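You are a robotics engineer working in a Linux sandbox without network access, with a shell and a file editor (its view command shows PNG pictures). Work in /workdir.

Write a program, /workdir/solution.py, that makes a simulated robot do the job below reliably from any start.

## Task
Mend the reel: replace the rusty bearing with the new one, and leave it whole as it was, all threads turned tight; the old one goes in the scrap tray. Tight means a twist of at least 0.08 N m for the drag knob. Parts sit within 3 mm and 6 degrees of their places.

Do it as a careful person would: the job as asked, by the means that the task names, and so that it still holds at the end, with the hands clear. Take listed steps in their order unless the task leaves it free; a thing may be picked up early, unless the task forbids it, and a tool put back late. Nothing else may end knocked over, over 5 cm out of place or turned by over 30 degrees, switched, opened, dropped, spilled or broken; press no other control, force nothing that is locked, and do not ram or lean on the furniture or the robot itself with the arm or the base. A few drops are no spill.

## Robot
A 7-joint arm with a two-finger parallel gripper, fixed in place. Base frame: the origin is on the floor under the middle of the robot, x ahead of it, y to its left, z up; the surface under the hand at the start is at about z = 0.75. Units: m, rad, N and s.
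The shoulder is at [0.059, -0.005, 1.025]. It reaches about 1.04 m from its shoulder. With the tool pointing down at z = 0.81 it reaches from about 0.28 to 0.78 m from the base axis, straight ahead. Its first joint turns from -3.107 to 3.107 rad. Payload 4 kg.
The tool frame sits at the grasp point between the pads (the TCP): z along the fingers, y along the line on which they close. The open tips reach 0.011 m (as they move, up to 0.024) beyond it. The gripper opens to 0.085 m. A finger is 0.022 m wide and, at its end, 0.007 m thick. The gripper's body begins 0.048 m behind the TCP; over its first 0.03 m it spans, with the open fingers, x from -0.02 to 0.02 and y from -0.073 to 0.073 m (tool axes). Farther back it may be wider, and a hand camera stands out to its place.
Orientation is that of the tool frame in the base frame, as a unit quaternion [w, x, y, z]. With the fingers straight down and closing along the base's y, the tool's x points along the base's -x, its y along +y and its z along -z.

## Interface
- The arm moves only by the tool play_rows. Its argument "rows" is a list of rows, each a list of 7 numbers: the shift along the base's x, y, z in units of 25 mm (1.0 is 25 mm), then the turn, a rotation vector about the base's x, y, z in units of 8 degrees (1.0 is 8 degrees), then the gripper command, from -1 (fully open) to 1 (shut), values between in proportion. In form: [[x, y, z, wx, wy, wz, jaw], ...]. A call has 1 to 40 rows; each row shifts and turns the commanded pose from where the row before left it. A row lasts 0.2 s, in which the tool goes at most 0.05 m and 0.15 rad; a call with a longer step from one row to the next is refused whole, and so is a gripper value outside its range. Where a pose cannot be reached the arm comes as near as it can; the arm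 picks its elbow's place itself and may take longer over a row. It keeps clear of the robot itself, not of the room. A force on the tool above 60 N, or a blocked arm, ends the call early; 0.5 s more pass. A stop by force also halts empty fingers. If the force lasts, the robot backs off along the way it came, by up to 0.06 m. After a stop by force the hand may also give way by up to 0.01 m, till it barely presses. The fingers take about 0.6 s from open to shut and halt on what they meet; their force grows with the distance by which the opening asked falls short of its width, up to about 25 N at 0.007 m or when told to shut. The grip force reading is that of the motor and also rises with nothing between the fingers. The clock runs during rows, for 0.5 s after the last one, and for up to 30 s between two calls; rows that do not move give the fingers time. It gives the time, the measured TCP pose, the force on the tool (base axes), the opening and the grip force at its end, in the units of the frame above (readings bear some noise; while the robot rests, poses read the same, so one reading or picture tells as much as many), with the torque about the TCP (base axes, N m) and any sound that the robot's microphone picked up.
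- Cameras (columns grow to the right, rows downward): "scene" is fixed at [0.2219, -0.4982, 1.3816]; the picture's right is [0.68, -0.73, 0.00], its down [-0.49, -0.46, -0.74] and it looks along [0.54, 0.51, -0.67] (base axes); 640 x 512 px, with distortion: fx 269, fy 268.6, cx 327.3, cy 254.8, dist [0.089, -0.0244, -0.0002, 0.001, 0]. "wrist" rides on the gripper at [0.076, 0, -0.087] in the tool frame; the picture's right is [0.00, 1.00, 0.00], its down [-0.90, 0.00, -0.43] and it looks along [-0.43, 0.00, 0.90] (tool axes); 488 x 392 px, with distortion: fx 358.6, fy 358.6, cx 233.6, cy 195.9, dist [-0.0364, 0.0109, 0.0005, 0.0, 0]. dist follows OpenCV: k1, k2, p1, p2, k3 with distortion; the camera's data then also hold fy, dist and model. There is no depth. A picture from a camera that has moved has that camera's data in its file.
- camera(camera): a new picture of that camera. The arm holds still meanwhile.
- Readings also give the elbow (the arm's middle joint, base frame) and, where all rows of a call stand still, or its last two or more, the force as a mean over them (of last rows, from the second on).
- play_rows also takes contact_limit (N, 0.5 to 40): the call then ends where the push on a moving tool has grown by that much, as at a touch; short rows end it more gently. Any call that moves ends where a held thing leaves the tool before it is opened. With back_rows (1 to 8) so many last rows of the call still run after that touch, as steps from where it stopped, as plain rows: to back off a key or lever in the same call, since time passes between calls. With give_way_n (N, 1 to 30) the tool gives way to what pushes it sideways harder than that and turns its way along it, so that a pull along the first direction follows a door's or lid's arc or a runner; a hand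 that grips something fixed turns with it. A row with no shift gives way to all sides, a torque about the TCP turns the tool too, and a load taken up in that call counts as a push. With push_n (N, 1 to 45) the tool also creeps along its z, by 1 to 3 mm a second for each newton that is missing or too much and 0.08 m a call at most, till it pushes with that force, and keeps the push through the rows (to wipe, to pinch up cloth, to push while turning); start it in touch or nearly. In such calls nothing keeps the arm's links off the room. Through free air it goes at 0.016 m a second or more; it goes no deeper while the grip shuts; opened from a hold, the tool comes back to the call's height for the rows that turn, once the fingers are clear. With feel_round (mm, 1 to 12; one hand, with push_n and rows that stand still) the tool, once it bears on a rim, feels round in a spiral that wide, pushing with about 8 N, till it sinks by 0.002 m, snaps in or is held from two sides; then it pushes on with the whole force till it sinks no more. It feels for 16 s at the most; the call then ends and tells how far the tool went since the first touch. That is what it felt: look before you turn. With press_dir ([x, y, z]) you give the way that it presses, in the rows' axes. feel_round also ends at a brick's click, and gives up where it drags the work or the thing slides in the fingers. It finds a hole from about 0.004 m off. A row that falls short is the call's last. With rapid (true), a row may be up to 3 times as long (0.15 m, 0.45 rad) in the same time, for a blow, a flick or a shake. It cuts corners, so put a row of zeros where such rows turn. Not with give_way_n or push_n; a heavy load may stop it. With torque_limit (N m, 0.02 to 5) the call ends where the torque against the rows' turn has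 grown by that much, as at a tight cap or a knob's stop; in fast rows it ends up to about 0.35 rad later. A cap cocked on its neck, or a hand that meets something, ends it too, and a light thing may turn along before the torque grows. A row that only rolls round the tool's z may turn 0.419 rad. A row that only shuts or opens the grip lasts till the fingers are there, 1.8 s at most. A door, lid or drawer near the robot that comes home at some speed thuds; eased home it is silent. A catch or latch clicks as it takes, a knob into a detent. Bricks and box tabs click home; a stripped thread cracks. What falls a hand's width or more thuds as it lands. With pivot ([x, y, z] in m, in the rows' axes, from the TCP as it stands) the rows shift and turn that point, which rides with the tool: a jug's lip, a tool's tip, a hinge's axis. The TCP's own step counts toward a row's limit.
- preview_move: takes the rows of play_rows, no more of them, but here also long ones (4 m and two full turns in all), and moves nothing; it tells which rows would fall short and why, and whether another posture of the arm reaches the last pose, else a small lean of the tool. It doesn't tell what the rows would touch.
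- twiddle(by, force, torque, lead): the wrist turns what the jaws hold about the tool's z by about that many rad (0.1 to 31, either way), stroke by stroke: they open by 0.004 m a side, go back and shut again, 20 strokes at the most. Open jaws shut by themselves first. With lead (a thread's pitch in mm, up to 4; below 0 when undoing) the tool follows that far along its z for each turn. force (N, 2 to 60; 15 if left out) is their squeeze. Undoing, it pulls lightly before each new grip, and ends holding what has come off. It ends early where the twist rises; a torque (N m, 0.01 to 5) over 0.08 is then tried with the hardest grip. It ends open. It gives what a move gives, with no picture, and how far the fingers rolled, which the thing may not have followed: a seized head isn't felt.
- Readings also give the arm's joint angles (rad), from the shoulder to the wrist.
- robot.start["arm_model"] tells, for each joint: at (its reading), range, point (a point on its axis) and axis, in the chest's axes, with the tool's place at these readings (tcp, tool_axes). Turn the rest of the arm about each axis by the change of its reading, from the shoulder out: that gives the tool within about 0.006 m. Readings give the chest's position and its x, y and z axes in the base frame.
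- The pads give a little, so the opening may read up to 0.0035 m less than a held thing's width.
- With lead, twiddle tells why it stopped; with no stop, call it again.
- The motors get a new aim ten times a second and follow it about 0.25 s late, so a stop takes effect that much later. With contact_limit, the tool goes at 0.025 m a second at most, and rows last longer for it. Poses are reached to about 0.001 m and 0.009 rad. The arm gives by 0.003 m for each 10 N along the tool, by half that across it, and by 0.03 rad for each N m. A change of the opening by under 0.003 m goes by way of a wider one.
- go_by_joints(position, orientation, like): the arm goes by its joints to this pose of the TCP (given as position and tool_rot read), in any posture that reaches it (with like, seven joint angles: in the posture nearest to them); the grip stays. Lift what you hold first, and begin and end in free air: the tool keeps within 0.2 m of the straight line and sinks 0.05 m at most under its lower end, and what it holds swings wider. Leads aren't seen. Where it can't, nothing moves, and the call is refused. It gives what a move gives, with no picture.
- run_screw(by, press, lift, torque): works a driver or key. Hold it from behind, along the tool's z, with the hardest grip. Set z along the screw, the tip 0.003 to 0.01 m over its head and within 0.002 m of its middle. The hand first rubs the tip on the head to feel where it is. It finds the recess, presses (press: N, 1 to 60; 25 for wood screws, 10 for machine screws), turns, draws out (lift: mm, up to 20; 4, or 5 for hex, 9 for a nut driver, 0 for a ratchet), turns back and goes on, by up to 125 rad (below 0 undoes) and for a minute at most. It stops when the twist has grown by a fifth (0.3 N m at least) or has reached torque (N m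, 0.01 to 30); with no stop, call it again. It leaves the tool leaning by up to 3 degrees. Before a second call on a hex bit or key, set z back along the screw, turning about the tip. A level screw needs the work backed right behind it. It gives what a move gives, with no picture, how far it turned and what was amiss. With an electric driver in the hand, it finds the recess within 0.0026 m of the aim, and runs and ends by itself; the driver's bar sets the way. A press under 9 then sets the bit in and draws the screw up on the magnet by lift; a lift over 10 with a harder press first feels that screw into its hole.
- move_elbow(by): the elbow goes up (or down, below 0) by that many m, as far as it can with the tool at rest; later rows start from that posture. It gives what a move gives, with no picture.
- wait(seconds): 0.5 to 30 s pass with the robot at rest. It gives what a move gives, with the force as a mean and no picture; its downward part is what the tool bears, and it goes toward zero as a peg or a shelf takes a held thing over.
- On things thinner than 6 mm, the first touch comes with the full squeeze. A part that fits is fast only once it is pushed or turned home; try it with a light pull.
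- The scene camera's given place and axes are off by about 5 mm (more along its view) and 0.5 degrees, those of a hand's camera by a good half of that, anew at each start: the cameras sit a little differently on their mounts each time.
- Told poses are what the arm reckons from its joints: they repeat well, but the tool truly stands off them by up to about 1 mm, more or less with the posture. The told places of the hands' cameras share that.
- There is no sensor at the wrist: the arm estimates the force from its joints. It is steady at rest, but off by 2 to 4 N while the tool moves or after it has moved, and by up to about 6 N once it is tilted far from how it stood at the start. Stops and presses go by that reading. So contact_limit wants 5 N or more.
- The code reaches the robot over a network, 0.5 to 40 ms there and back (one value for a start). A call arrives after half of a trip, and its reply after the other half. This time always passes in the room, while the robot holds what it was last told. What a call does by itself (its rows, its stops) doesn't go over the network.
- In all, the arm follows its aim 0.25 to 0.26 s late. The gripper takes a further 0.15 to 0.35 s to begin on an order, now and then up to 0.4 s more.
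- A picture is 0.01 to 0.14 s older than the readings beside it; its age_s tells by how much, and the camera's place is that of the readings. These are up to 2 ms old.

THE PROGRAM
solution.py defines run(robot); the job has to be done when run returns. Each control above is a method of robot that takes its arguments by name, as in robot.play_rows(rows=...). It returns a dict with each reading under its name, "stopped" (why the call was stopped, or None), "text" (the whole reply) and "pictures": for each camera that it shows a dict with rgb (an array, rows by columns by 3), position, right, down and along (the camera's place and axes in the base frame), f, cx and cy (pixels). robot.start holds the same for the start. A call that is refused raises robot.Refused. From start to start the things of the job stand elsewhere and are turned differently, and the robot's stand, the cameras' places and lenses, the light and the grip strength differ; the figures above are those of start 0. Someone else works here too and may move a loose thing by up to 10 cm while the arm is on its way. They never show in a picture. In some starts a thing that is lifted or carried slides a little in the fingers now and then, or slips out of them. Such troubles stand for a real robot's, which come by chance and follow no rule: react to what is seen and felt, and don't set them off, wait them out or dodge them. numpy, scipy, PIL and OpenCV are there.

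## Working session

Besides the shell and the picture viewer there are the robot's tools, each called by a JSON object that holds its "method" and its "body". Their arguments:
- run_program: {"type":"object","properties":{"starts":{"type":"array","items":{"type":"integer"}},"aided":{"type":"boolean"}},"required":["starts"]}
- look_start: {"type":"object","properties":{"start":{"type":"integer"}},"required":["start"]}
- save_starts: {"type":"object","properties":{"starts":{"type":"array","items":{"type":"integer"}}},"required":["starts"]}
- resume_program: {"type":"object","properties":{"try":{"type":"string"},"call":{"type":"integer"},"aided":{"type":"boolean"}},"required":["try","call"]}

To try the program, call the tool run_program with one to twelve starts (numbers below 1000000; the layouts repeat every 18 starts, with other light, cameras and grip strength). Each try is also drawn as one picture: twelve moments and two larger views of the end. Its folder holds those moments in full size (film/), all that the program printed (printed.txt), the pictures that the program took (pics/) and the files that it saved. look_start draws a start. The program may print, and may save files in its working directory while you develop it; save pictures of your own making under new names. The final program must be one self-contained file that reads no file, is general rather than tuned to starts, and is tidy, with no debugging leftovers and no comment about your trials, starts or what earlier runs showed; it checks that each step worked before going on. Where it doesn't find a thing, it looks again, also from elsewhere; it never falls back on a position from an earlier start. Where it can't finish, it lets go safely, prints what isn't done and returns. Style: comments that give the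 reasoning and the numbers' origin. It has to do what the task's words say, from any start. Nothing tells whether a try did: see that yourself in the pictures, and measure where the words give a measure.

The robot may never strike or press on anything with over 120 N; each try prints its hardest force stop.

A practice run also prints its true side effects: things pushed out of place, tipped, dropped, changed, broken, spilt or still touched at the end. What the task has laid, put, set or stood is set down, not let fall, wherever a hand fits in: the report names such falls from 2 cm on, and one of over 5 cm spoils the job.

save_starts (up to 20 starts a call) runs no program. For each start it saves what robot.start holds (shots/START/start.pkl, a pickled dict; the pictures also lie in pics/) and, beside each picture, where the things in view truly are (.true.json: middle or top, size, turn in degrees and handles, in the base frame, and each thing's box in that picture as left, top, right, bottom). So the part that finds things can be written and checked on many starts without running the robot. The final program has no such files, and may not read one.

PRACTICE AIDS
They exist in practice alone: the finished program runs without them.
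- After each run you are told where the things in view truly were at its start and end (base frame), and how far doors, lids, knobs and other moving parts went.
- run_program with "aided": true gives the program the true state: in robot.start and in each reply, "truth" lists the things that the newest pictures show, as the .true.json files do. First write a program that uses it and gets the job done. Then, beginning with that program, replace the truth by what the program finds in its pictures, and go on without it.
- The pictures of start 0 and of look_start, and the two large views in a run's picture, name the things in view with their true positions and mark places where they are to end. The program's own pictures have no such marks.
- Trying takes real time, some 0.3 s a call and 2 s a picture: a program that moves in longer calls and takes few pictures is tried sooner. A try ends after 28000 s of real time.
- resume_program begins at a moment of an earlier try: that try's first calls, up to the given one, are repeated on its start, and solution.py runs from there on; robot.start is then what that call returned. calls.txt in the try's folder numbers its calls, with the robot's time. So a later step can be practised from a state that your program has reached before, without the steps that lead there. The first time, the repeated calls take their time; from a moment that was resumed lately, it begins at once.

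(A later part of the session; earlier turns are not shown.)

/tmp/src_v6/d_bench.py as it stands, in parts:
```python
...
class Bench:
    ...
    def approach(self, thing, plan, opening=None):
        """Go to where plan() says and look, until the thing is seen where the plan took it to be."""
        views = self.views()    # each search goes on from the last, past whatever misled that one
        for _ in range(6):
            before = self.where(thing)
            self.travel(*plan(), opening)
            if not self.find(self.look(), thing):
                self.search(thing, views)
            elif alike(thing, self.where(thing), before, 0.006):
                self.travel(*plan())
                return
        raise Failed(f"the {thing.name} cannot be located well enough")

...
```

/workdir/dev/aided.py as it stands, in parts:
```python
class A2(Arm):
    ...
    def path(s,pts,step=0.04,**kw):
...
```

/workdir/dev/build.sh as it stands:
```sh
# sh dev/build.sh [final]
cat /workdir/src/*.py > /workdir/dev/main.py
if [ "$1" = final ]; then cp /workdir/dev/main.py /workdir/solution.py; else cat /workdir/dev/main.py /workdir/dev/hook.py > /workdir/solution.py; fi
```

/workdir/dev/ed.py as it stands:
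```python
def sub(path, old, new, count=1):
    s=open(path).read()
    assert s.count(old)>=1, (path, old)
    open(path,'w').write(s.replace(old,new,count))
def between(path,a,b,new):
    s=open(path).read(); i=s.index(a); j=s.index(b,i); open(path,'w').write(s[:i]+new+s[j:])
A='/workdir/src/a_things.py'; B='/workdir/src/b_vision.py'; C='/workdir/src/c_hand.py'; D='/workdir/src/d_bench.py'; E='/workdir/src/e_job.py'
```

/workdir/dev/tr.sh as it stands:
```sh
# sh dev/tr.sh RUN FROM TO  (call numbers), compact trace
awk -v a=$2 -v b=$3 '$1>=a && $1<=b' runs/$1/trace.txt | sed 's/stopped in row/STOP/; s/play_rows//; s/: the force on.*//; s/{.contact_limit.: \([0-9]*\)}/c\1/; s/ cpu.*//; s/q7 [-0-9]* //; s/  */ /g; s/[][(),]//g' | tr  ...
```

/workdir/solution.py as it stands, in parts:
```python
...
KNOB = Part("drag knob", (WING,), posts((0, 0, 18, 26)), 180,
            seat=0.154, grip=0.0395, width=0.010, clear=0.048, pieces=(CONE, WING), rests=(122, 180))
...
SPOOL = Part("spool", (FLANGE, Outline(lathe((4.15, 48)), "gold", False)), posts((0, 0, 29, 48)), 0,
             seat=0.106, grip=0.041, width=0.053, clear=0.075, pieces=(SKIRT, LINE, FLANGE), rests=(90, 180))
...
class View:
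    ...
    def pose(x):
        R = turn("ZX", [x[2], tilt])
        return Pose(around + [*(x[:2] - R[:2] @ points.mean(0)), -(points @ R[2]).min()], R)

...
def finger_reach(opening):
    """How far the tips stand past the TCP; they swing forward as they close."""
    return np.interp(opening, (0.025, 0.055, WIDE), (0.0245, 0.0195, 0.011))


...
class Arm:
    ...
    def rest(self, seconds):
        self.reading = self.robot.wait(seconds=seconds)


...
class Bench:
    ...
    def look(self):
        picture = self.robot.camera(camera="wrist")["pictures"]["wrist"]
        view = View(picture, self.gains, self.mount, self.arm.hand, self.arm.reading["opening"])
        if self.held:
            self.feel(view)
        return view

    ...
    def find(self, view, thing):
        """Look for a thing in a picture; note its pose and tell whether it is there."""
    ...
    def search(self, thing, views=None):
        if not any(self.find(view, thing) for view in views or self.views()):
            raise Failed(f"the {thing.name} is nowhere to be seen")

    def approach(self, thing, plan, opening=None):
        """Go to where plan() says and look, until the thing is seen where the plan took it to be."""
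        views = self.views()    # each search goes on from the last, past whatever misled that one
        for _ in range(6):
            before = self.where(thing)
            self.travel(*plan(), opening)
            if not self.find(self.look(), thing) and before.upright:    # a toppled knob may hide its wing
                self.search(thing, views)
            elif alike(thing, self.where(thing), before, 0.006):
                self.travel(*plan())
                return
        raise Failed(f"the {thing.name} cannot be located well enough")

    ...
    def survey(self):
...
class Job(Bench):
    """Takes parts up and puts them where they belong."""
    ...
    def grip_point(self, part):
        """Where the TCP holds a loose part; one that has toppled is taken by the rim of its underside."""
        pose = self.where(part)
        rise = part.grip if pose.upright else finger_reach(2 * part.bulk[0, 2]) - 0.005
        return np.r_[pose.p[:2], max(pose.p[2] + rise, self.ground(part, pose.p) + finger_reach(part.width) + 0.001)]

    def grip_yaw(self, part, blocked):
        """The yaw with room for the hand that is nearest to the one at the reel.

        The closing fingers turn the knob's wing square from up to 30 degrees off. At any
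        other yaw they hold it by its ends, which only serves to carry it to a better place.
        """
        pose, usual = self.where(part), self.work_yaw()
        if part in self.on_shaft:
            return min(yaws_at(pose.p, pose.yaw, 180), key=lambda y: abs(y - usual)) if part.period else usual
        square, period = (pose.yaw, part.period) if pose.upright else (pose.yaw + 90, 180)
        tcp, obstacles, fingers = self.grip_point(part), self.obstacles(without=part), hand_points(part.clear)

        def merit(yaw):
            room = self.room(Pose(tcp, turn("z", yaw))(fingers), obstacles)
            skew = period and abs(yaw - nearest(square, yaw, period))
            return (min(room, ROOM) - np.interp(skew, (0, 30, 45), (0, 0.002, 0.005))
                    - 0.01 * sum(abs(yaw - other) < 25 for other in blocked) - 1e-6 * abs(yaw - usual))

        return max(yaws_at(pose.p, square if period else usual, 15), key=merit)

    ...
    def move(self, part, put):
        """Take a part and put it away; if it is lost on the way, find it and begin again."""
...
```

{"method": "run_program", "body": {"starts": [130,131,136,137,139,162,163,164], "aided": true}}

```text
start 130: the program ran to its end; ended at 245 s after 120 calls; force stops 0; side effects: reel spool on the floor; picture: runs/034_start130/film.png
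truly, at the start (base frame, m): new bearing middle [0.56, -0.235, 0.771], turned -90.0 degrees; reel spool middle [0.525, -0.37, 0.89], turned -90.0 degrees; drag knob middle [0.525, -0.37, 0.927], turned -90.0 degrees; scrap tray top [0.46, -0.505, 0.764], turned -90.0 degrees
truly, at the end (base frame, m): new bearing middle [0.56, -0.235, 0.771], turned -90.0 degrees; drag knob middle [0.433, -0.431, 0.773], turned -90.0 degrees; rusty bearing middle [0.524, -0.37, 0.879], turned -87.0 degrees; scrap tray top [0.46, -0.505, 0.764], turned -90.0 degrees; fishing reel middle [0.538, -0.367, 0.842], turned -90.0 degrees; reel work board middle [0.515, -0.37, 0.761], turned -90.0 degrees; scrap tray middle [0.46, -0.505, 0.768], turned -90.0 degrees; scale hook middle [0.681, -0.383, 0.757], turned to -0.1 degrees (shut -100.0, open 100.0); battery lid middle [0.75, -0.384, 0.778], turned to -0.0 degrees (shut 0.0, open 120.0)
truly, parts that move: battery lid turns from 0 (shut) to 120 (open) degrees: -0 at the start, -0 to -0 on the way, -0 at the end; scale hook turns from -100 (shut) to 100 (open) degrees: -0.1 at the start, -0.1 to -0.1 on the way, -0.1 at the end; scale power button slides from 0 (shut) to 2 (open) mm: -0 at the start, -0 to -0 on the way, -0 at the end; scale zero button slides from 0 (shut) to 2 (open) mm: -0 at the start, -0 to -0 on the way, -0 at the end; scale unit button slides from 0 (shut) to 2 (open) mm: -0 at the start, -0 to -0 on the way, -0 at the end; load stem slides from -1 (shut) to 6 (open) mm: -0 at the start, -0 to -0 on the way, -0 at the end; battery lid catch turns from 0 (shut) to 30 (open) degrees: -0 at the start, -0 to -0 on the way, -0 at the end; scale ring turns from -100 (shut) to 100 (open) degrees: 15.1 at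 the start, 15.1 to 15.1 on the way, 15.1 at the end
 66 135.4 DROP drag knob move:drag/park row 6 of 8
 71 143.9 LANDED drag knob -100.5 -68.6 13.0 tilt 0
 71 143.9 TRUE MOVE drag knob [0.525, -0.37, 0.927] [0.424, -0.439, 0.773] -90.0 0
 90 185.6 DROP spool move:spool/park row 3 of 10
 95 191.9 LANDED reel spool 61.5 1.4 -732.0 tilt 94
 95 191.9 TRUE MOVE reel spool [0.524, -0.37, 0.89] [0.586, -0.369, 0.028] -138.0 94
117 234.3 RAISED Failed the spool is nowhere to be seen move:spool/search:spool
Stopped, because the spool is nowhere to be seen. Not done: take the spool off; put the rusty bearing in the tray; fit the new bearing; put the spool back; screw the drag knob tight.
120 244.8 end, cpu 16

start 131: the program ran to its end; ended at 185 s after 75 calls; force stops 0; side effects: none; picture: runs/034_start131/film.png
truly, at the start (base frame, m): new bearing middle [0.66, -0.235, 0.771], turned -90.0 degrees; reel spool middle [0.625, -0.37, 0.89], turned -90.0 degrees; drag knob middle [0.625, -0.37, 0.927], turned -90.0 degrees; scrap tray top [0.56, -0.505, 0.764], turned -90.0 degrees
truly, at the end (base frame, m): new bearing middle [0.66, -0.235, 0.771], turned -90.0 degrees; reel spool middle [0.625, -0.37, 0.89], turned -90.0 degrees; drag knob middle [0.884, -0.33, 0.763], turned 66.0 degrees; scrap tray top [0.56, -0.505, 0.764], turned -90.0 degrees; fishing reel middle [0.639, -0.366, 0.842], turned -90.0 degrees; reel work board middle [0.615, -0.37, 0.761], turned -90.0 degrees; scrap tray middle [0.56, -0.505, 0.768], turned -90.0 degrees; scale hook middle [0.781, -0.383, 0.757], turned to -0.3 degrees (shut -100.0, open 100.0)
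truly, parts that move: scale hook turns from -100 (shut) to 100 (open) degrees: -0.1 at the start, -0.3 to -0.1 on the way, -0.3 at the end; battery lid turns from 0 (shut) to 120 (open) degrees: -0 at the start, -0 to -0 on the way, -0 at the end; scale power button slides from 0 (shut) to 2 (open) mm: -0 at the start, -0 to -0 on the way, -0 at the end; scale zero button slides from 0 (shut) to 2 (open) mm: -0 at the start, -0 to -0 on the way, -0 at the end; scale unit button slides from 0 (shut) to 2 (open) mm: -0 at the start, -0 to -0 on the way, -0 at the end; scale ring turns from -100 (shut) to 100 (open) degrees: 15.1 at the start, 15.1 to 15.1 on the way, 15.1 at the end; load stem slides from -1 (shut) to 6 (open) mm: -0 at the start, -0 to -0 on the way, -0 at the end; battery lid catch turns from 0 (shut) to 30 (open) degrees: -0 at the start, -0 to -0 on the way, -0 at the end
 66 162.3 DROP drag knob move:drag/park row 6 of 17
 71 171.3 LANDED drag knob 259.2 40.0 3.0 tilt 0
 71 171.3 TRUE MOVE drag knob [0.625, -0.37, 0.927] [0.884, -0.33, 0.763] 66.0 0
 73 180.3 RAISED Failed there is no free way to the next place move:drag/fetch:drag/reach_for:drag/approach:drag/travel
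Stopped, because there is no free way to the next place. Not done: take the drag knob off; take the spool off; put the rusty bearing in the tray; fit the new bearing; put the spool back; screw the drag knob tight.
 75 184.8 end, cpu 10

start 136: the program ran to its end; ended at 197 s after 84 calls; force stops 0; side effects: reel knob on the floor; picture: runs/034_start136/film.png
truly, at the start (base frame, m): new bearing middle [0.66, -0.185, 0.771], turned -90.0 degrees; reel spool middle [0.625, -0.32, 0.89], turned -90.0 degrees; drag knob middle [0.625, -0.32, 0.927], turned -90.0 degrees; scrap tray top [0.56, -0.455, 0.764], turned -90.0 degrees; fishing reel middle [0.639, -0.317, 0.842], turned -90.0 degrees
truly, at the end (base frame, m): new bearing middle [0.66, -0.185, 0.771], turned -90.0 degrees; reel spool middle [0.626, -0.32, 0.89], turned -90.0 degrees; scrap tray top [0.56, -0.455, 0.764], turned -90.0 degrees; fishing reel middle [0.639, -0.316, 0.842], turned -90.0 degrees; reel work board middle [0.615, -0.32, 0.761], turned -90.0 degrees; scrap tray middle [0.56, -0.455, 0.768], turned -90.0 degrees; scale hook middle [0.781, -0.333, 0.757], turned to -0.1 degrees (shut -100.0, open 100.0)
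truly, parts that move: scale hook turns from -100 (shut) to 100 (open) degrees: -0.1 at the start, -0.1 to -0.1 on the way, -0.1 at the end; battery lid turns from 0 (shut) to 120 (open) degrees: -0 at the start, -0 to -0 on the way, -0 at the end; scale zero button slides from 0 (shut) to 2 (open) mm: -0 at the start, -0 to -0 on the way, -0 at the end; scale power button slides from 0 (shut) to 2 (open) mm: -0 at the start, -0 to -0 on the way, -0 at the end; scale unit button slides from 0 (shut) to 2 (open) mm: -0 at the start, -0 to -0 on the way, -0 at the end; scale ring turns from -100 (shut) to 100 (open) degrees: 15.1 at the start, 15.1 to 15.1 on the way, 15.1 at the end; load stem slides from -1 (shut) to 6 (open) mm: -0 at the start, -0 to -0 on the way, -0 at the end; battery lid catch turns from 0 (shut) to 30 (open) degrees: -0 at the start, -0 to -0 on the way, -0 at the end
 70 153.6 DROP drag knob move:drag/park row 4 of 8
 75 161.3 LANDED drag knob -454.5 -13.1 -747.0 tilt 0
 75 161.3 TRUE MOVE drag knob [0.625, -0.32, 0.927] [0.17, -0.333, 0.013] 101.0 0
 82 185.8 RAISED Failed there is no free way to the next place move:drag/fetch:drag/reach_for:drag/approach:drag/travel
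Stopped, because there is no free way to the next place. Not done: take the drag knob off; take the spool off; put the rusty bearing in the tray; fit the new bearing; put the spool back; screw the drag knob tight.
 84 197.1 end, cpu 11

start 137: the program ran to its end; ended at 560 s after 254 calls; force stops 0; side effects: none; picture: runs/034_start137/film.png
truly, at the start (base frame, m): new bearing middle [0.71, -0.135, 0.771], turned -90.0 degrees; reel spool middle [0.675, -0.27, 0.89], turned -90.0 degrees; drag knob middle [0.675, -0.27, 0.927], turned -90.0 degrees; scrap tray top [0.635, -0.099, 0.764], turned -166.0 degrees
truly, at the end (base frame, m): reel spool middle [0.675, -0.27, 0.89], turned -91.0 degrees; drag knob middle [0.675, -0.27, 0.927], turned -90.0 degrees; rusty bearing middle [0.634, -0.098, 0.767], turned -76.0 degrees; scrap tray top [0.635, -0.099, 0.764], turned -166.0 degrees; fishing reel middle [0.689, -0.266, 0.842], turned -90.0 degrees; reel work board middle [0.665, -0.27, 0.761], turned -90.0 degrees; scrap tray middle [0.635, -0.099, 0.768], turned -166.0 degrees; scale hook middle [0.831, -0.283, 0.757], turned to -0.1 degrees (shut -100.0, open 100.0)
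truly, parts that move: scale hook turns from -100 (shut) to 100 (open) degrees: -0.1 at the start, -0.1 to -0.1 on the way, -0.1 at the end; battery lid turns from 0 (shut) to 120 (open) degrees: -0 at the start, -0 to -0 on the way, -0 at the end; scale power button slides from 0 (shut) to 2 (open) mm: -0 at the start, -0 to -0 on the way, -0 at the end; scale zero button slides from 0 (shut) to 2 (open) mm: -0 at the start, -0 to -0 on the way, -0 at the end; scale unit button slides from 0 (shut) to 2 (open) mm: -0 at the start, -0 to -0 on the way, -0 at the end; scale ring turns from -100 (shut) to 100 (open) degrees: 15.1 at the start, 15.1 to 15.1 on the way, 15.1 at the end; load stem slides from -1 (shut) to 6 (open) mm: -0 at the start, -0 to -0 on the way, -0 at the end; battery lid catch turns from 0 (shut) to 30 (open) degrees: -0 at the start, -0 to -0 on the way, -0 at the end
 66 150.1 DROP drag knob move:drag/park row 4 of 18
 71 157.8 LANDED drag knob -164.1 98.7 1.0 tilt 122
 71 157.8 TRUE MOVE drag knob [0.675, -0.27, 0.927] [0.511, -0.171, 0.761] -104.0 122
 83 191.3 EVENT move:drag/stand_up 572.6 -285.1 787.6 ['stopped in row 13: the held thing left the tool; the commanded pose is now the measured one']
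 83 191.3 RAISED Slipped  move:drag/stand_up
 87 196.7 TRUE MOVE drag knob [0.511, -0.171, 0.761] [0.574, -0.311, 0.771] 21.0 122
 99 228.4 TRUE MOVE drag knob [0.574, -0.311, 0.771] [0.574, -0.271, 0.773] -1.0 0
 99 228.4 STOOD drag knob seen tilt 0 true 0
107 248.3 DROP drag knob move:drag/park row 26 of 30
112 260.7 LANDED drag knob -84.1 75.7 13.0 tilt 0
112 260.7 TRUE MOVE drag knob [0.574, -0.271, 0.773] [0.591, -0.194, 0.773] 164.0 0
131 300.2 DROP spool move:spool/park row 7 of 10
136 307.5 LANDED reel spool -81.1 -120.3 24.0 tilt 0
136 307.5 TRUE MOVE reel spool [0.676, -0.27, 0.89] [0.594, -0.39, 0.784] -92.0 0
The reel is mended, and the rusty bearing lies in the tray.
254 560.4 end, cpu 33

start 139: the program ran to its end; ended at 562 s after 267 calls; force stops 0; side effects: none; picture: runs/034_start139/film.png
truly, at the start (base frame, m): new bearing middle [0.66, -0.235, 0.771], turned -90.0 degrees; reel spool middle [0.625, -0.37, 0.89], turned -90.0 degrees; drag knob middle [0.625, -0.37, 0.927], turned -90.0 degrees; scrap tray top [0.56, -0.505, 0.764], turned -90.0 degrees
truly, at the end (base frame, m): reel spool middle [0.624, -0.37, 0.89], turned -90.0 degrees; drag knob middle [0.624, -0.37, 0.927], turned 90.0 degrees; rusty bearing middle [0.559, -0.504, 0.767], turned -90.0 degrees; scrap tray top [0.559, -0.505, 0.764], turned -90.0 degrees; fishing reel middle [0.638, -0.366, 0.842], turned -90.0 degrees; reel work board middle [0.615, -0.37, 0.761], turned -90.0 degrees; scrap tray middle [0.559, -0.505, 0.768], turned -90.0 degrees; scale hook middle [0.781, -0.383, 0.757], turned to -0.1 degrees (shut -100.0, open 100.0)
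truly, parts that move: scale hook turns from -100 (shut) to 100 (open) degrees: -0.1 at the start, -0.1 to -0.1 on the way, -0.1 at the end; battery lid turns from 0 (shut) to 120 (open) degrees: -0 at the start, -0 to -0 on the way, -0 at the end; scale power button slides from 0 (shut) to 2 (open) mm: -0 at the start, -0 to -0 on the way, -0 at the end; scale zero button slides from 0 (shut) to 2 (open) mm: -0 at the start, -0 to -0 on the way, -0 at the end; scale unit button slides from 0 (shut) to 2 (open) mm: -0 at the start, -0 to -0 on the way, -0 at the end; scale ring turns from -100 (shut) to 100 (open) degrees: 15.1 at the start, 15.1 to 15.1 on the way, 15.1 at the end; load stem slides from -1 (shut) to 6 (open) mm: -0 at the start, -0 to -0 on the way, -0 at the end; battery lid catch turns from 0 (shut) to 30 (open) degrees: -0 at the start, -0 to -0 on the way, -0 at the end
 66 150.9 DROP drag knob move:drag/park row 5 of 17
 71 158.9 LANDED drag knob 39.5 322.5 3.0 tilt 0
 71 158.9 TRUE MOVE drag knob [0.625, -0.37, 0.927] [0.664, -0.047, 0.763] -3.0 0
108 223.4 DROP drag knob move:drag/park row 7 of 9
113 232.4 LANDED drag knob -4.5 198.5 8.0 tilt 18
113 232.4 TRUE MOVE drag knob [0.664, -0.047, 0.763] [0.62, -0.171, 0.768] 0.0 18
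122 248.6 feel drag knob 1.0 0.0 -42.6 true ('-1.7 0.1 -39.7', 1)
132 270.4 EVENT move:spool/fetch:spool 625.0 -370.0 952.6 ['stopped in row 24: the held thing left the tool; the commanded pose is now the measured one']
132 270.4 RAISED Slipped  move:spool/fetch:spool
146 297.4 DROP spool move:spool/park row 8 of 10
151 305.1 LANDED reel spool -87.5 122.5 24.0 tilt 0
151 305.1 TRUE MOVE reel spool [0.624, -0.37, 0.89] [0.537, -0.247, 0.784] -89.0 0
200 391.4 feel spool 0.3 0.0 -46.7 true ('1.0 0.2 -47.2', 0)
The reel is mended, and the rusty bearing lies in the tray.
267 562.2 end, cpu 29

start 162: the program ran to its end; ended at 459 s after 185 calls; force stops 0; side effects: none; picture: runs/034_start162/film.png
truly, at the start (base frame, m): new bearing middle [0.66, -0.135, 0.771], turned -90.0 degrees; reel spool middle [0.625, -0.27, 0.89], turned -90.0 degrees; drag knob middle [0.625, -0.27, 0.927], turned -90.0 degrees; scrap tray top [0.56, -0.405, 0.764], turned -90.0 degrees
truly, at the end (base frame, m): new bearing middle [0.661, -0.135, 0.771], turned -88.0 degrees; reel spool middle [0.624, -0.27, 0.89], turned -90.0 degrees; drag knob middle [0.561, 0.003, 0.761], turned 169.0 degrees; scrap tray top [0.559, -0.405, 0.764], turned -90.0 degrees; fishing reel middle [0.638, -0.267, 0.842], turned -90.0 degrees; reel work board middle [0.614, -0.27, 0.761], turned -90.0 degrees; scrap tray middle [0.559, -0.405, 0.768], turned -90.0 degrees; scale hook middle [0.781, -0.283, 0.757], turned to -0.1 degrees (shut -100.0, open 100.0)
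truly, parts that move: scale hook turns from -100 (shut) to 100 (open) degrees: -0.1 at the start, -0.1 to -0.1 on the way, -0.1 at the end; battery lid turns from 0 (shut) to 120 (open) degrees: -0 at the start, -0 to -0 on the way, -0 at the end; scale power button slides from 0 (shut) to 2 (open) mm: -0 at the start, -0 to -0 on the way, -0 at the end; scale zero button slides from 0 (shut) to 2 (open) mm: -0 at the start, -0 to -0 on the way, -0 at the end; scale unit button slides from 0 (shut) to 2 (open) mm: -0 at the start, -0 to -0 on the way, -0 at the end; scale ring turns from -100 (shut) to 100 (open) degrees: 15.1 at the start, 15.1 to 15.1 on the way, 15.1 at the end; load stem slides from -1 (shut) to 6 (open) mm: -0 at the start, -0 to -0 on the way, -0 at the end; battery lid catch turns from 0 (shut) to 30 (open) degrees: -0 at the start, -0 to -0 on the way, -0 at the end
 70 145.2 DROP drag knob move:drag/park row 9 of 17
 75 153.6 LANDED drag knob -11.3 97.0 13.0 tilt 0
 75 153.6 TRUE MOVE drag knob [0.625, -0.27, 0.927] [0.613, -0.172, 0.773] 30.0 0
 82 167.4 DROP drag knob move:drag/park row 6 of 11
 87 175.9 LANDED drag knob 26.7 107.0 11.0 tilt 122
 87 175.9 TRUE MOVE drag knob [0.613, -0.172, 0.773] [0.651, -0.162, 0.771] 135.0 122
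 99 215.2 TRUE MOVE drag knob [0.651, -0.162, 0.771] [0.535, -0.347, 0.773] -179.0 0
 99 215.2 STOOD drag knob seen tilt 0 true 0
106 228.2 DROP drag knob move:drag/park row 14 of 22
111 237.6 LANDED drag knob -63.3 272.0 1.0 tilt 122
111 237.6 TRUE MOVE drag knob [0.535, -0.347, 0.773] [0.561, 0.003, 0.761] 169.0 122
124 281.2 RAISED Slipped  move:drag/fetch:drag
140 323.1 RAISED Slipped  move:drag/fetch:drag
156 369.9 RAISED Slipped  move:drag/fetch:drag
173 419.8 RAISED Slipped  move:drag/fetch:drag
183 447.8 RAISED Failed the drag knob keeps slipping move:drag
Stopped, because the drag knob keeps slipping. Not done: take the drag knob off; take the spool off; put the rusty bearing in the tray; fit the new bearing; put the spool back; screw the drag knob tight.
185 459.0 end, cpu 45

start 163: the program ran to its end; ended at 564 s after 249 calls; force stops 0; side effects: none; picture: runs/034_start163/film.png
truly, at the start (base frame, m): new bearing middle [0.61, -0.235, 0.771], turned -90.0 degrees; reel spool middle [0.575, -0.37, 0.89], turned -90.0 degrees; drag knob middle [0.575, -0.37, 0.927], turned -90.0 degrees; scrap tray top [0.51, -0.505, 0.764], turned -90.0 degrees
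truly, at the end (base frame, m): reel spool middle [0.576, -0.37, 0.89], turned -90.0 degrees; drag knob middle [0.575, -0.369, 0.927], turned -90.0 degrees; rusty bearing middle [0.511, -0.503, 0.767], turned -90.0 degrees; scrap tray top [0.51, -0.505, 0.764], turned -90.0 degrees; fishing reel middle [0.589, -0.366, 0.842], turned -90.0 degrees; reel work board middle [0.565, -0.37, 0.761], turned -90.0 degrees; scrap tray middle [0.51, -0.505, 0.768], turned -90.0 degrees; scale hook middle [0.731, -0.383, 0.757], turned to -0.1 degrees (shut -100.0, open 100.0)
truly, parts that move: scale hook turns from -100 (shut) to 100 (open) degrees: -0.1 at the start, -0.1 to -0.1 on the way, -0.1 at the end; battery lid turns from 0 (shut) to 120 (open) degrees: -0 at the start, -0 to -0 on the way, -0 at the end; scale power button slides from 0 (shut) to 2 (open) mm: -0 at the start, -0 to -0 on the way, -0 at the end; scale zero button slides from 0 (shut) to 2 (open) mm: -0 at the start, -0 to -0 on the way, -0 at the end; scale unit button slides from 0 (shut) to 2 (open) mm: -0 at the start, -0 to -0 on the way, -0 at the end; load stem slides from -1 (shut) to 6 (open) mm: -0 at the start, -0 to -0 on the way, -0 at the end; battery lid catch turns from 0 (shut) to 30 (open) degrees: -0 at the start, -0 to -0 on the way, -0 at the end; scale ring turns from -100 (shut) to 100 (open) degrees: 15.1 at the start, 15.1 to 15.1 on the way, 15.1 at the end
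 66 138.2 DROP drag knob move:drag/park row 3 of 8
 71 146.2 LANDED drag knob -60.2 -147.5 15.0 tilt 122
 71 146.2 TRUE MOVE drag knob [0.575, -0.37, 0.927] [0.515, -0.517, 0.775] -152.0 122
 83 182.3 TRUE MOVE drag knob [0.515, -0.517, 0.775] [0.481, -0.339, 0.771] -74.0 122
 83 182.3 STOOD drag knob seen tilt 122 true 122
 97 227.3 TRUE MOVE drag knob [0.481, -0.339, 0.771] [0.472, -0.368, 0.773] 175.0 0
 97 227.3 STOOD drag knob seen tilt 0 true 0
104 246.3 DROP drag knob move:drag/park row 32 of 40
109 260.1 LANDED drag knob -92.2 -47.5 13.0 tilt 0
109 260.1 TRUE MOVE drag knob [0.472, -0.368, 0.773] [0.483, -0.417, 0.773] 37.0 0
116 278.2 DROP drag knob move:drag/park row 15 of 35
121 288.4 LANDED drag knob -91.2 -52.5 13.0 tilt 0
130 308.4 feel drag knob 0.2 0.0 -42.9 true ('-1.0 -0.3 -38.7', 0)
The reel is mended, and the rusty bearing lies in the tray.
249 563.8 end, cpu 36

start 164: the program ran to its end; ended at 494 s after 234 calls; force stops 0; side effects: none; picture: runs/034_start164/film.png
truly, at the start (base frame, m): new bearing middle [0.51, -0.135, 0.771], turned -90.0 degrees; reel spool middle [0.475, -0.27, 0.89], turned -90.0 degrees; drag knob middle [0.475, -0.27, 0.927], turned -90.0 degrees; scrap tray top [0.41, -0.405, 0.764], turned -90.0 degrees; fishing reel middle [0.489, -0.267, 0.842], turned -90.0 degrees; reel work board middle [0.465, -0.27, 0.761], turned -90.0 degrees; scrap tray middle [0.41, -0.405, 0.768], turned -90.0 degrees; scale hook middle [0.631, -0.283, 0.757], turned to -0.1 degrees (shut -100.0, open 100.0)
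truly, at the end (base frame, m): reel spool middle [0.474, -0.27, 0.89], turned -90.0 degrees; drag knob middle [0.474, -0.27, 0.927], turned 90.0 degrees; rusty bearing middle [0.409, -0.404, 0.767], turned -90.0 degrees; scrap tray top [0.409, -0.405, 0.764], turned -90.0 degrees; fishing reel middle [0.488, -0.266, 0.842], turned -90.0 degrees; reel work board middle [0.465, -0.27, 0.761], turned -90.0 degrees; scrap tray middle [0.409, -0.405, 0.768], turned -90.0 degrees; scale hook middle [0.631, -0.283, 0.757], turned to -0.1 degrees (shut -100.0, open 100.0)
truly, parts that move: scale hook turns from -100 (shut) to 100 (open) degrees: -0.1 at the start, -0.1 to -0.1 on the way, -0.1 at the end; battery lid turns from 0 (shut) to 120 (open) degrees: -0 at the start, -0 to -0 on the way, -0 at the end; scale power button slides from 0 (shut) to 2 (open) mm: -0 at the start, -0 to -0 on the way, -0 at the end; scale zero button slides from 0 (shut) to 2 (open) mm: -0 at the start, -0 to -0 on the way, -0 at the end; scale unit button slides from 0 (shut) to 2 (open) mm: -0 at the start, -0 to -0 on the way, -0 at the end; scale ring turns from -100 (shut) to 100 (open) degrees: 15.1 at the start, 15.1 to 15.1 on the way, 15.1 at the end; load stem slides from -1 (shut) to 6 (open) mm: -0 at the start, -0 to -0 on the way, -0 at the end; battery lid catch turns from 0 (shut) to 30 (open) degrees: -0 at the start, -0 to -0 on the way, -0 at the end
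 70 143.6 DROP drag knob move:drag/park row 7 of 8
 75 152.8 LANDED drag knob -89.6 -60.0 13.0 tilt 0
 75 152.8 TRUE MOVE drag knob [0.475, -0.27, 0.927] [0.385, -0.33, 0.773] 92.0 0
 80 162.8 TRUE MOVE drag knob [0.385, -0.33, 0.773] [0.383, -0.246, 0.773] 71.0 0
 88 183.4 DROP drag knob move:drag/park row 23 of 37
 93 195.3 LANDED drag knob -82.6 -30.0 13.0 tilt 0
 93 195.3 TRUE MOVE drag knob [0.383, -0.246, 0.773] [0.392, -0.3, 0.773] 172.0 0
100 214.3 DROP drag knob move:drag/park row 25 of 40
105 226.6 LANDED drag knob -85.6 -48.0 13.0 tilt 0
105 226.6 TRUE MOVE drag knob [0.392, -0.3, 0.773] [0.389, -0.318, 0.773] -26.0 0
126 274.1 feel spool 0.0 0.0 -44.9 true ('0.1 -0.7 -45.5', 0)
166 343.3 feel spool -0.2 0.0 -46.5 true ('-0.2 -0.8 -47.1', 0)
The reel is mended, and the rusty bearing lies in the tray.
234 493.8 end, cpu 27
```

```bash
cd /workdir && sh dev/tr.sh 034_start162 111 141 picture; echo; sh dev/tr.sh 034_start163 71 84 picture; echo;  sh dev/tr.sh 034_start137 76 99 picture
```

```text
111 237.6 LANDED drag knob -63.3 272.0 1.0 tilt 122
111 237.6 TRUE MOVE drag knob 0.535 -0.347 0.773 0.561 0.003 0.761 169.0 122
111 237.6 find drag knob not found true 0.561 0.003 0.761 169.0 122
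112 245.4 travel 33 p 533.4 -225.3 1099.7 yaw 4.9 F 0.1 1.5 1.5 Tz -0.09 o 0.048 
113 245.4 find drag knob not found true 0.561 0.003 0.761 169.0 122
114 255.8 travel 39 p 705.6 -211.4 984.1 yaw 269.8 F -1.2 -0.2 -0.2 Tz -0.1 o 0.048 
115 255.8 find drag knob not found true 0.561 0.003 0.761 169.0 122
116 258.5 travel 8 p 615.7 -169.0 1049.6 yaw 269.8 F -0.4 0.9 1.3 Tz -0.14 o 0.048 
117 258.5 find drag knob at 556.1 -459.4 782.5 yaw 180.0 tilt 122 err -4.9 -451.3 14.7 true 0.561 0.003 0.761 169.0 122
118 265.6 travel 25 p 555.8 -460.0 994.2 yaw 105.0 F -0.3 -0.4 -0.1 Tz -0.04 o 0.048 
119 265.6 find drag knob not found true 0.561 0.003 0.761 169.0 122
120 267.8 travel 4 p 555.8 -459.7 994.5 yaw 105.0 F -0.2 -0.8 -0.1 Tz -0.04 o 0.048 
121 276.4 reach_for:drag 40 c6 p 556.0 -459.4 808.6 yaw 105.0 F -1.5 1.3 1.5 Tz 0.05 o 0.048 
122 277.4 reach_for:drag 3 c6 p 556.1 -459.3 801.3 yaw 105.0 F -0.6 0.5 1.5 Tz 0.06 o 0.048 
123 278.9 close_on:drag 1 p 556.1 -459.4 801.2 yaw 105.0 F -0.6 0.4 1.3 Tz 0.07 o 0.0 
124 281.2 fetch:drag 9 c8 p 556.3 -459.5 819.3 yaw 105.0 F -1.9 -0.7 -0.4 Tz -0.07 o 0.0 
124 281.2 RAISED Slipped move:drag/fetch:drag
125 283.2 move:drag wait 0 {seconds: 1.5} p 556.3 -459.6 818.9 yaw 105.0 F -2.3 -0.9 0.2 Tz -0.06 o 0.0 
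126 284.6 move:drag 1 p 556.3 -459.6 818.9 yaw 105.0 F -2.0 -0.8 0.3 Tz -0.07 o 0.048 
127 286.6 travel 7 p 555.8 -459.0 1000.9 yaw 105.0 F -0.9 -2.3 -0.1 Tz 0.0 o 0.048 
128 286.6 find drag knob not found true 0.561 0.003 0.761 169.0 122
129 291.3 travel 17 p 533.5 -226.2 1101.3 yaw 5.0 F -1.0 -0.8 1.3 Tz -0.16 o 0.048 
130 291.3 find drag knob not found true 0.561 0.003 0.761 169.0 122
131 301.2 travel 39 p 706.5 -212.0 985.1 yaw 269.8 F -0.1 0.0 1.4 Tz -0.19 o 0.048 
132 301.2 find drag knob not found true 0.561 0.003 0.761 169.0 122
133 303.8 travel 8 p 615.7 -170.4 1050.5 yaw 269.8 F 0.0 0.2 1.4 Tz -0.03 o 0.048 
134 303.8 find drag knob at 554.8 -459.3 782.5 yaw 180.0 tilt 122 err -6.2 -451.2 14.7 true 0.561 0.003 0.761 169.0 122
135 308.6 travel 15 p 554.2 -459.1 970.1 yaw 269.8 F -1.6 -0.3 1.2 Tz -0.09 o 0.048 
136 308.6 find drag knob not found true 0.561 0.003 0.761 169.0 122
137 311.0 travel 4 p 554.4 -459.7 970.6 yaw 269.8 F -1.1 -0.9 1.3 Tz -0.12 o 0.048 
138 319.1 reach_for:drag 38 c6 p 554.8 -459.6 801.4 yaw 269.8 F -1.7 -0.3 1.6 Tz 0.01 o 0.048 
139 320.8 close_on:drag 1 p 554.7 -459.5 801.5 yaw 269.8 F -1.4 0.1 2.3 Tz 0.0 o 0.0 
140 323.1 fetch:drag 9 c8 p 555.2 -459.4 818.6 yaw 269.9 F -0.6 0.0 -0.9 Tz 0.0 o 0.0 
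140 323.1 RAISED Slipped move:drag/fetch:drag
141 325.1 move:drag wait 0 {seconds: 1.5} p 554.7 -459.8 818.4 yaw 269.8 F -0.8 0.2 -1.0 Tz -0.01 o 0.0 

 71 146.2 LANDED drag knob -60.2 -147.5 15.0 tilt 122
 71 146.2 TRUE MOVE drag knob 0.575 -0.37 0.927 0.515 -0.517 0.775 -152.0 122
 71 146.2 find drag knob at 513.7 -508.6 782.5 yaw -87.0 tilt 122 err -12.3 7.8 0.7 true 0.515 -0.517 0.775 -152.0 122
 72 151.6 travel 17 p 513.1 -508.6 860.7 yaw 183.2 F 0.5 2.2 1.2 Tz -0.11 o 0.0477 
 73 151.6 find drag knob not found true 0.515 -0.517 0.775 -152.0 122
 74 154.0 travel 4 p 513.5 -509.0 860.2 yaw 183.3 F 0.4 0.7 2.1 Tz -0.02 o 0.0477 
 75 157.7 reach_for:drag 16 c6 p 513.0 -508.9 799.6 yaw 183.0 F 0.5 1.0 1.4 Tz 0.09 o 0.0477 
 76 159.0 close_on:drag 1 p 513.9 -508.9 804.2 yaw 183.0 F -1.7 2.1 7.1 Tz 0.03 o 0.0152 
 77 161.5 fetch:drag 10 c8 p 513.6 -508.3 820.2 yaw 183.0 F 0.6 -0.4 -0.2 Tz -0.06 o 0.0149 
 78 168.8 travel 20 p 473.7 -369.4 895.4 yaw 270.2 F -0.4 0.7 -0.1 Tz -0.04 o 0.0143 
 79 173.7 stand_up 26 c6 p 472.2 -369.2 801.4 yaw 270.2 F -0.5 2.2 2.7 Tz 0.08 o 0.0143 STOP 22
 80 174.9 stand_up 1 p 472.8 -369.7 801.7 yaw 270.2 F -0.8 3.2 2.8 Tz -0.01 o 0.0143 
 81 179.8 stand_up 22 {push_n: 8} p 473.7 -344.9 801.8 yaw 270.1 F 0.0 -8.7 8.0 Tz 0.11 o 0.0143 
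 82 182.3 let_go:drag 6 p 473.0 -338.7 856.4 yaw 270.4 F -1.8 -0.1 -0.2 Tz -0.01 o 0.048 
 83 182.3 TRUE MOVE drag knob 0.515 -0.517 0.775 0.481 -0.339 0.771 -74.0 122
 83 182.3 find drag knob at 470.9 -341.1 778.5 yaw 129.0 tilt 122 err -1.5 4.8 0.7 true 0.481 -0.339 0.771 -74.0 122
 83 182.3 STOOD drag knob seen tilt 122 true 122
 84 185.7 travel 9 p 470.0 -334.5 850.3 yaw 219.3 F 0.4 0.8 0.2 Tz 0.05 o 0.048 

 76 167.9 travel 4 p 523.3 -172.7 846.4 yaw 164.9 F 0.4 0.1 1.2 Tz 0.16 o 0.048 
 77 171.6 reach_for:drag 16 c6 p 523.3 -172.8 785.8 yaw 164.9 F -0.3 -1.2 0.6 Tz 0.18 o 0.048 
 78 172.9 close_on:drag 1 p 523.1 -172.7 786.8 yaw 164.9 F -0.3 -0.7 -0.1 Tz 0.13 o 0.0356 
 79 175.3 fetch:drag 9 c8 p 522.7 -172.5 802.2 yaw 164.9 F 0.3 -0.6 0.0 Tz 0.08 o 0.0356 
 80 182.0 travel 18 p 573.0 -299.6 894.9 yaw 269.8 F 0.4 -0.5 -1.2 Tz 0.19 o 0.0348 
 81 187.1 stand_up 26 c6 p 573.5 -299.8 798.4 yaw 270.0 F -0.1 0.0 2.4 Tz 0.17 o 0.0348 STOP 23
 82 188.3 stand_up 1 p 573.6 -299.7 798.4 yaw 270.0 F 0.4 -0.3 1.9 Tz 0.18 o 0.0348 
 83 191.3 stand_up 22 {push_n: 8} p 572.6 -285.1 787.6 yaw 270.0 F 0.0 -1.0 0.0 Tz 0.17 o 0.0425 STOP 13: the held thing left the tool; the 
 83 191.3 EVENT move:drag/stand_up 572.6 -285.1 787.6 STOP 13: the held thing left the tool; the commanded pose is now the measured one
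 83 191.3 RAISED Slipped move:drag/stand_up
 84 193.3 move:drag wait 0 {seconds: 1.5} p 572.6 -285.2 787.6 yaw 270.0 F -0.2 -0.4 -0.4 Tz 0.16 o 0.0319 
 85 194.6 move:drag 2 p 572.6 -285.2 787.6 yaw 270.0 F -0.1 -0.4 -0.6 Tz 0.16 o 0.048 
 86 196.7 travel 8 p 572.9 -285.2 1000.6 yaw 270.1 F 0.6 -0.9 0.5 Tz 0.1 o 0.048 
 87 196.7 TRUE MOVE drag knob 0.511 -0.171 0.761 0.574 -0.311 0.771 21.0 122
 87 196.7 find drag knob at 568.8 -299.0 778.5 yaw 21.0 tilt 122 err -1.2 1.7 0.7 true 0.574 -0.311 0.771 21.0 122
 88 199.7 travel 6 p 568.3 -298.6 882.7 yaw 291.0 F 1.6 -1.2 3.0 Tz 0.14 o 0.048 
 89 199.7 find drag knob at 569.1 -299.7 778.5 yaw 21.0 tilt 122 err -0.9 1.0 0.7 true 0.574 -0.311 0.771 21.0 122
 90 201.7 travel 4 p 569.0 -299.4 883.0 yaw 291.0 F 2.3 -0.9 2.6 Tz 0.16 o 0.048 
 91 206.4 reach_for:drag 21 c6 p 569.4 -299.2 795.5 yaw 291.0 F -1.2 -0.2 0.2 Tz 0.14 o 0.048 
 92 208.0 close_on:drag 1 p 569.4 -299.3 795.8 yaw 291.0 F -1.1 0.4 0.2 Tz 0.15 o 0.0361 
 93 210.1 fetch:drag 8 c8 p 569.5 -300.0 810.9 yaw 291.0 F -0.9 -0.5 -0.1 Tz 0.11 o 0.0361 
 94 214.8 travel 7 p 573.2 -300.4 894.3 yaw 270.0 F -0.8 -0.8 -0.5 Tz 0.22 o 0.0361 
 95 220.2 stand_up 26 c6 p 573.4 -299.9 795.8 yaw 270.0 F 0.7 -1.7 1.3 Tz 0.31 o 0.0361 STOP 24
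 96 221.4 stand_up 1 p 573.3 -299.9 795.7 yaw 270.0 F 0.9 -2.0 0.6 Tz 0.34 o 0.0361 
 97 226.3 stand_up 22 {push_n: 8} p 573.5 -274.1 782.6 yaw 269.7 F -1.9 -4.1 7.3 Tz 0.27 o 0.0356 
 98 228.4 let_go:drag 6 p 573.3 -269.2 837.7 yaw 270.0 F 1.6 0.4 -0.9 Tz 0.14 o 0.048 
 99 228.4 TRUE MOVE drag knob 0.574 -0.311 0.771 0.574 -0.271 0.773 -1.0 0
 99 228.4 find drag knob at 574.0 -269.7 760.0 yaw 178.7 tilt 0 err -0.0 1.3 0.0 true 0.574 -0.271 0.773 -1.0 0
 99 228.4 STOOD drag knob seen tilt 0 true 0
```

```bash
cd /workdir && python3 - <<'EOF'
import sys; sys.path.insert(0,'dev')
from ed import *
sub(D,'''            if not self.find(self.look(), thing) and before.upright:    # a toppled knob may hide its wing
''','''            if not self.find(self.look(), thing):
''')
sub(E,"finger_reach(2 * part.bulk[0, 2]) - 0.005","finger_reach(2 * part.bulk[0, 2]) - 0.007")
sub(E,'''        other yaw they hold it by its ends, which only serves to carry it to a better place.
''','''        other yaw they hold it by its ends, which only serves to carry it to a better place.
        A toppled part had best point at the camera, for else its underside hides the rest.
''')
sub(E,"else (pose.yaw + 90, 180)","else (pose.yaw + 90, 360)")
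sub(E,"np.interp(skew, (0, 30, 45), (0, 0.002, 0.005))","np.interp(skew, (0, 30, 45, 150, 180), (0, 0.002, 0.005, 0.005, 0.003))")
EOF
cat > dev/exp_spool.py <<'EOF'

DROP = 0
def _run(robot):
    job = Job(robot); job.on_shaft.pop(SPOOL); job.on_shaft.pop(KNOB)
    job.survey(); job.fallen.add(SPOOL); job.search(SPOOL); job.move(SPOOL, job.park); print("parked")
EOF
sh dev/build.sh; cat dev/exp_spool.py >> solution.py
```

```text
(no output)
```

{"method": "resume_program", "body": {"try": "031_start130", "call": 101, "aided": true}}

```text
start 130: the program ran to its end; ended at 549 s after 129 calls; force stops 0; side effects: none; picture: runs/035_start130/film.png
truly, at the start (base frame, m): new bearing middle [0.56, -0.235, 0.771], turned -90.0 degrees; reel spool middle [0.525, -0.37, 0.89], turned -90.0 degrees; drag knob middle [0.525, -0.37, 0.927], turned -90.0 degrees; scrap tray top [0.46, -0.505, 0.764], turned -90.0 degrees
truly, at the end (base frame, m): new bearing middle [0.559, -0.235, 0.771], turned -90.0 degrees; reel spool middle [0.503, -0.219, 0.784], turned 165.0 degrees; drag knob middle [0.432, -0.431, 0.773], turned 90.0 degrees; rusty bearing middle [0.524, -0.371, 0.879], turned -90.0 degrees; scrap tray top [0.459, -0.505, 0.764], turned -90.0 degrees; fishing reel middle [0.538, -0.367, 0.842], turned -90.0 degrees; reel work board middle [0.514, -0.37, 0.761], turned -90.0 degrees; battery lid middle [0.75, -0.384, 0.778], turned to -0.0 degrees (shut 0.0, open 120.0); scrap tray middle [0.459, -0.505, 0.768], turned -90.0 degrees; shad lure middle [0.784, -0.169, 0.757], turned -99.0 degrees; small link pack middle [0.817, -0.234, 0.754], turned -77.0 degrees; fish scale middle [0.805, -0.385, 0.764], turned -91.0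 degrees; link pack lid middle [0.853, -0.229, 0.76], turned to -0.0 degrees (shut 0.0, open 170.0)
truly, parts that move: battery lid turns from 0 (shut) to 120 (open) degrees: -0 at the start, -0 to -0 on the way, -0 at the end; scale power button slides from 0 (shut) to 2 (open) mm: -0 at the start, -0 to -0 on the way, -0 at the end; scale zero button slides from 0 (shut) to 2 (open) mm: -0 at the start, -0 to -0 on the way, -0 at the end; scale unit button slides from 0 (shut) to 2 (open) mm: -0 at the start, -0 to -0 on the way, -0 at the end; link pack lid turns from 0 (shut) to 170 (open) degrees: -0 at the start, -0 to -0 on the way, -0 at the end; scale hook turns from -100 (shut) to 100 (open) degrees: -0.1 at the start, -0.1 to -0.1 on the way, -0.1 at the end; scale ring turns from -100 (shut) to 100 (open) degrees: 15.1 at the start, 15.1 to 15.1 on the way, 15.1 at the end; load stem slides from -1 (shut) to 6 (open) mm: -0 at the start, -0 to -0 on the way, -0 at the end

 30 280.4 TRUE MOVE reel spool [0.48, -0.22, 0.784] [0.451, -0.23, 0.784] -105.0 180
 41 317.2 EVENT move:spool/stand_up 434.8 -221.3 800.9 ['stopped in row 5: the held thing left the tool; the commanded pose is now the measured one']
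 41 317.2 RAISED Slipped  move:spool/stand_up
 45 322.5 TRUE MOVE reel spool [0.451, -0.23, 0.784] [0.456, -0.221, 0.784] -16.0 180
 55 359.0 EVENT move:spool/stand_up 480.9 -220.1 792.4 ['stopped in row 34: the held thing left the tool; the commanded pose is now the measured one']
 55 359.0 RAISED Slipped  move:spool/stand_up
 69 396.4 EVENT move:spool/stand_up 462.5 -219.6 799.7 ['stopped in row 29: the held thing left the tool; the commanded pose is now the measured one']
 69 396.4 RAISED Slipped  move:spool/stand_up
 73 401.9 TRUE MOVE reel spool [0.454, -0.22, 0.784] [0.484, -0.22, 0.784] 163.0 180
 83 439.4 EVENT move:spool/stand_up 452.5 -219.0 788.3 ['stopped in row 36: the held thing left the tool; the commanded pose is now the measured one']
 83 439.4 RAISED Slipped  move:spool/stand_up
 87 444.9 TRUE MOVE reel spool [0.484, -0.22, 0.784] [0.476, -0.22, 0.784] -106.0 180
 97 474.9 EVENT move:spool/stand_up 463.3 -219.9 801.5 ['stopped in row 22: the held thing left the tool; the commanded pose is now the measured one']
 97 474.9 RAISED Slipped  move:spool/stand_up
101 480.2 TRUE MOVE reel spool [0.476, -0.22, 0.784] [0.443, -0.22, 0.784] -16.0 180
111 507.0 EVENT move:spool/stand_up 496.8 -219.4 811.1 ['stopped in row 7: the held thing left the tool; the commanded pose is now the measured one']
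111 507.0 RAISED Slipped  move:spool/stand_up
115 512.3 TRUE MOVE reel spool [0.443, -0.22, 0.784] [0.502, -0.22, 0.784] 75.0 180
125 543.9 EVENT move:spool/stand_up 500.4 -219.1 815.7 ['stopped in row 6: the held thing left the tool; the commanded pose is now the measured one']
125 543.9 RAISED Slipped  move:spool/stand_up
129 549.2 RAISED Failed the spool keeps slipping move:spool
Traceback (most recent call last):
  File "solution.py", line 1337, in run
    _run(L)
    ~~~~^^^
  File "solution.py", line 1347, in _run
    job.survey(); job.fallen.add(SPOOL); job.search(SPOOL); job.move(SPOOL, job.park); print("parked")
                                                            ~~~~~~~~^^^^^^^^^^^^^^^^^
  File "solution.py", line 1311, in g
    r = f(self, *a, **k)
  File "solution.py", line 1206, in move
    raise Failed(f"the {part.name} keeps slipping")
<run_path>.Failed: the spool keeps slipping

129 549.2 end, cpu 43
```

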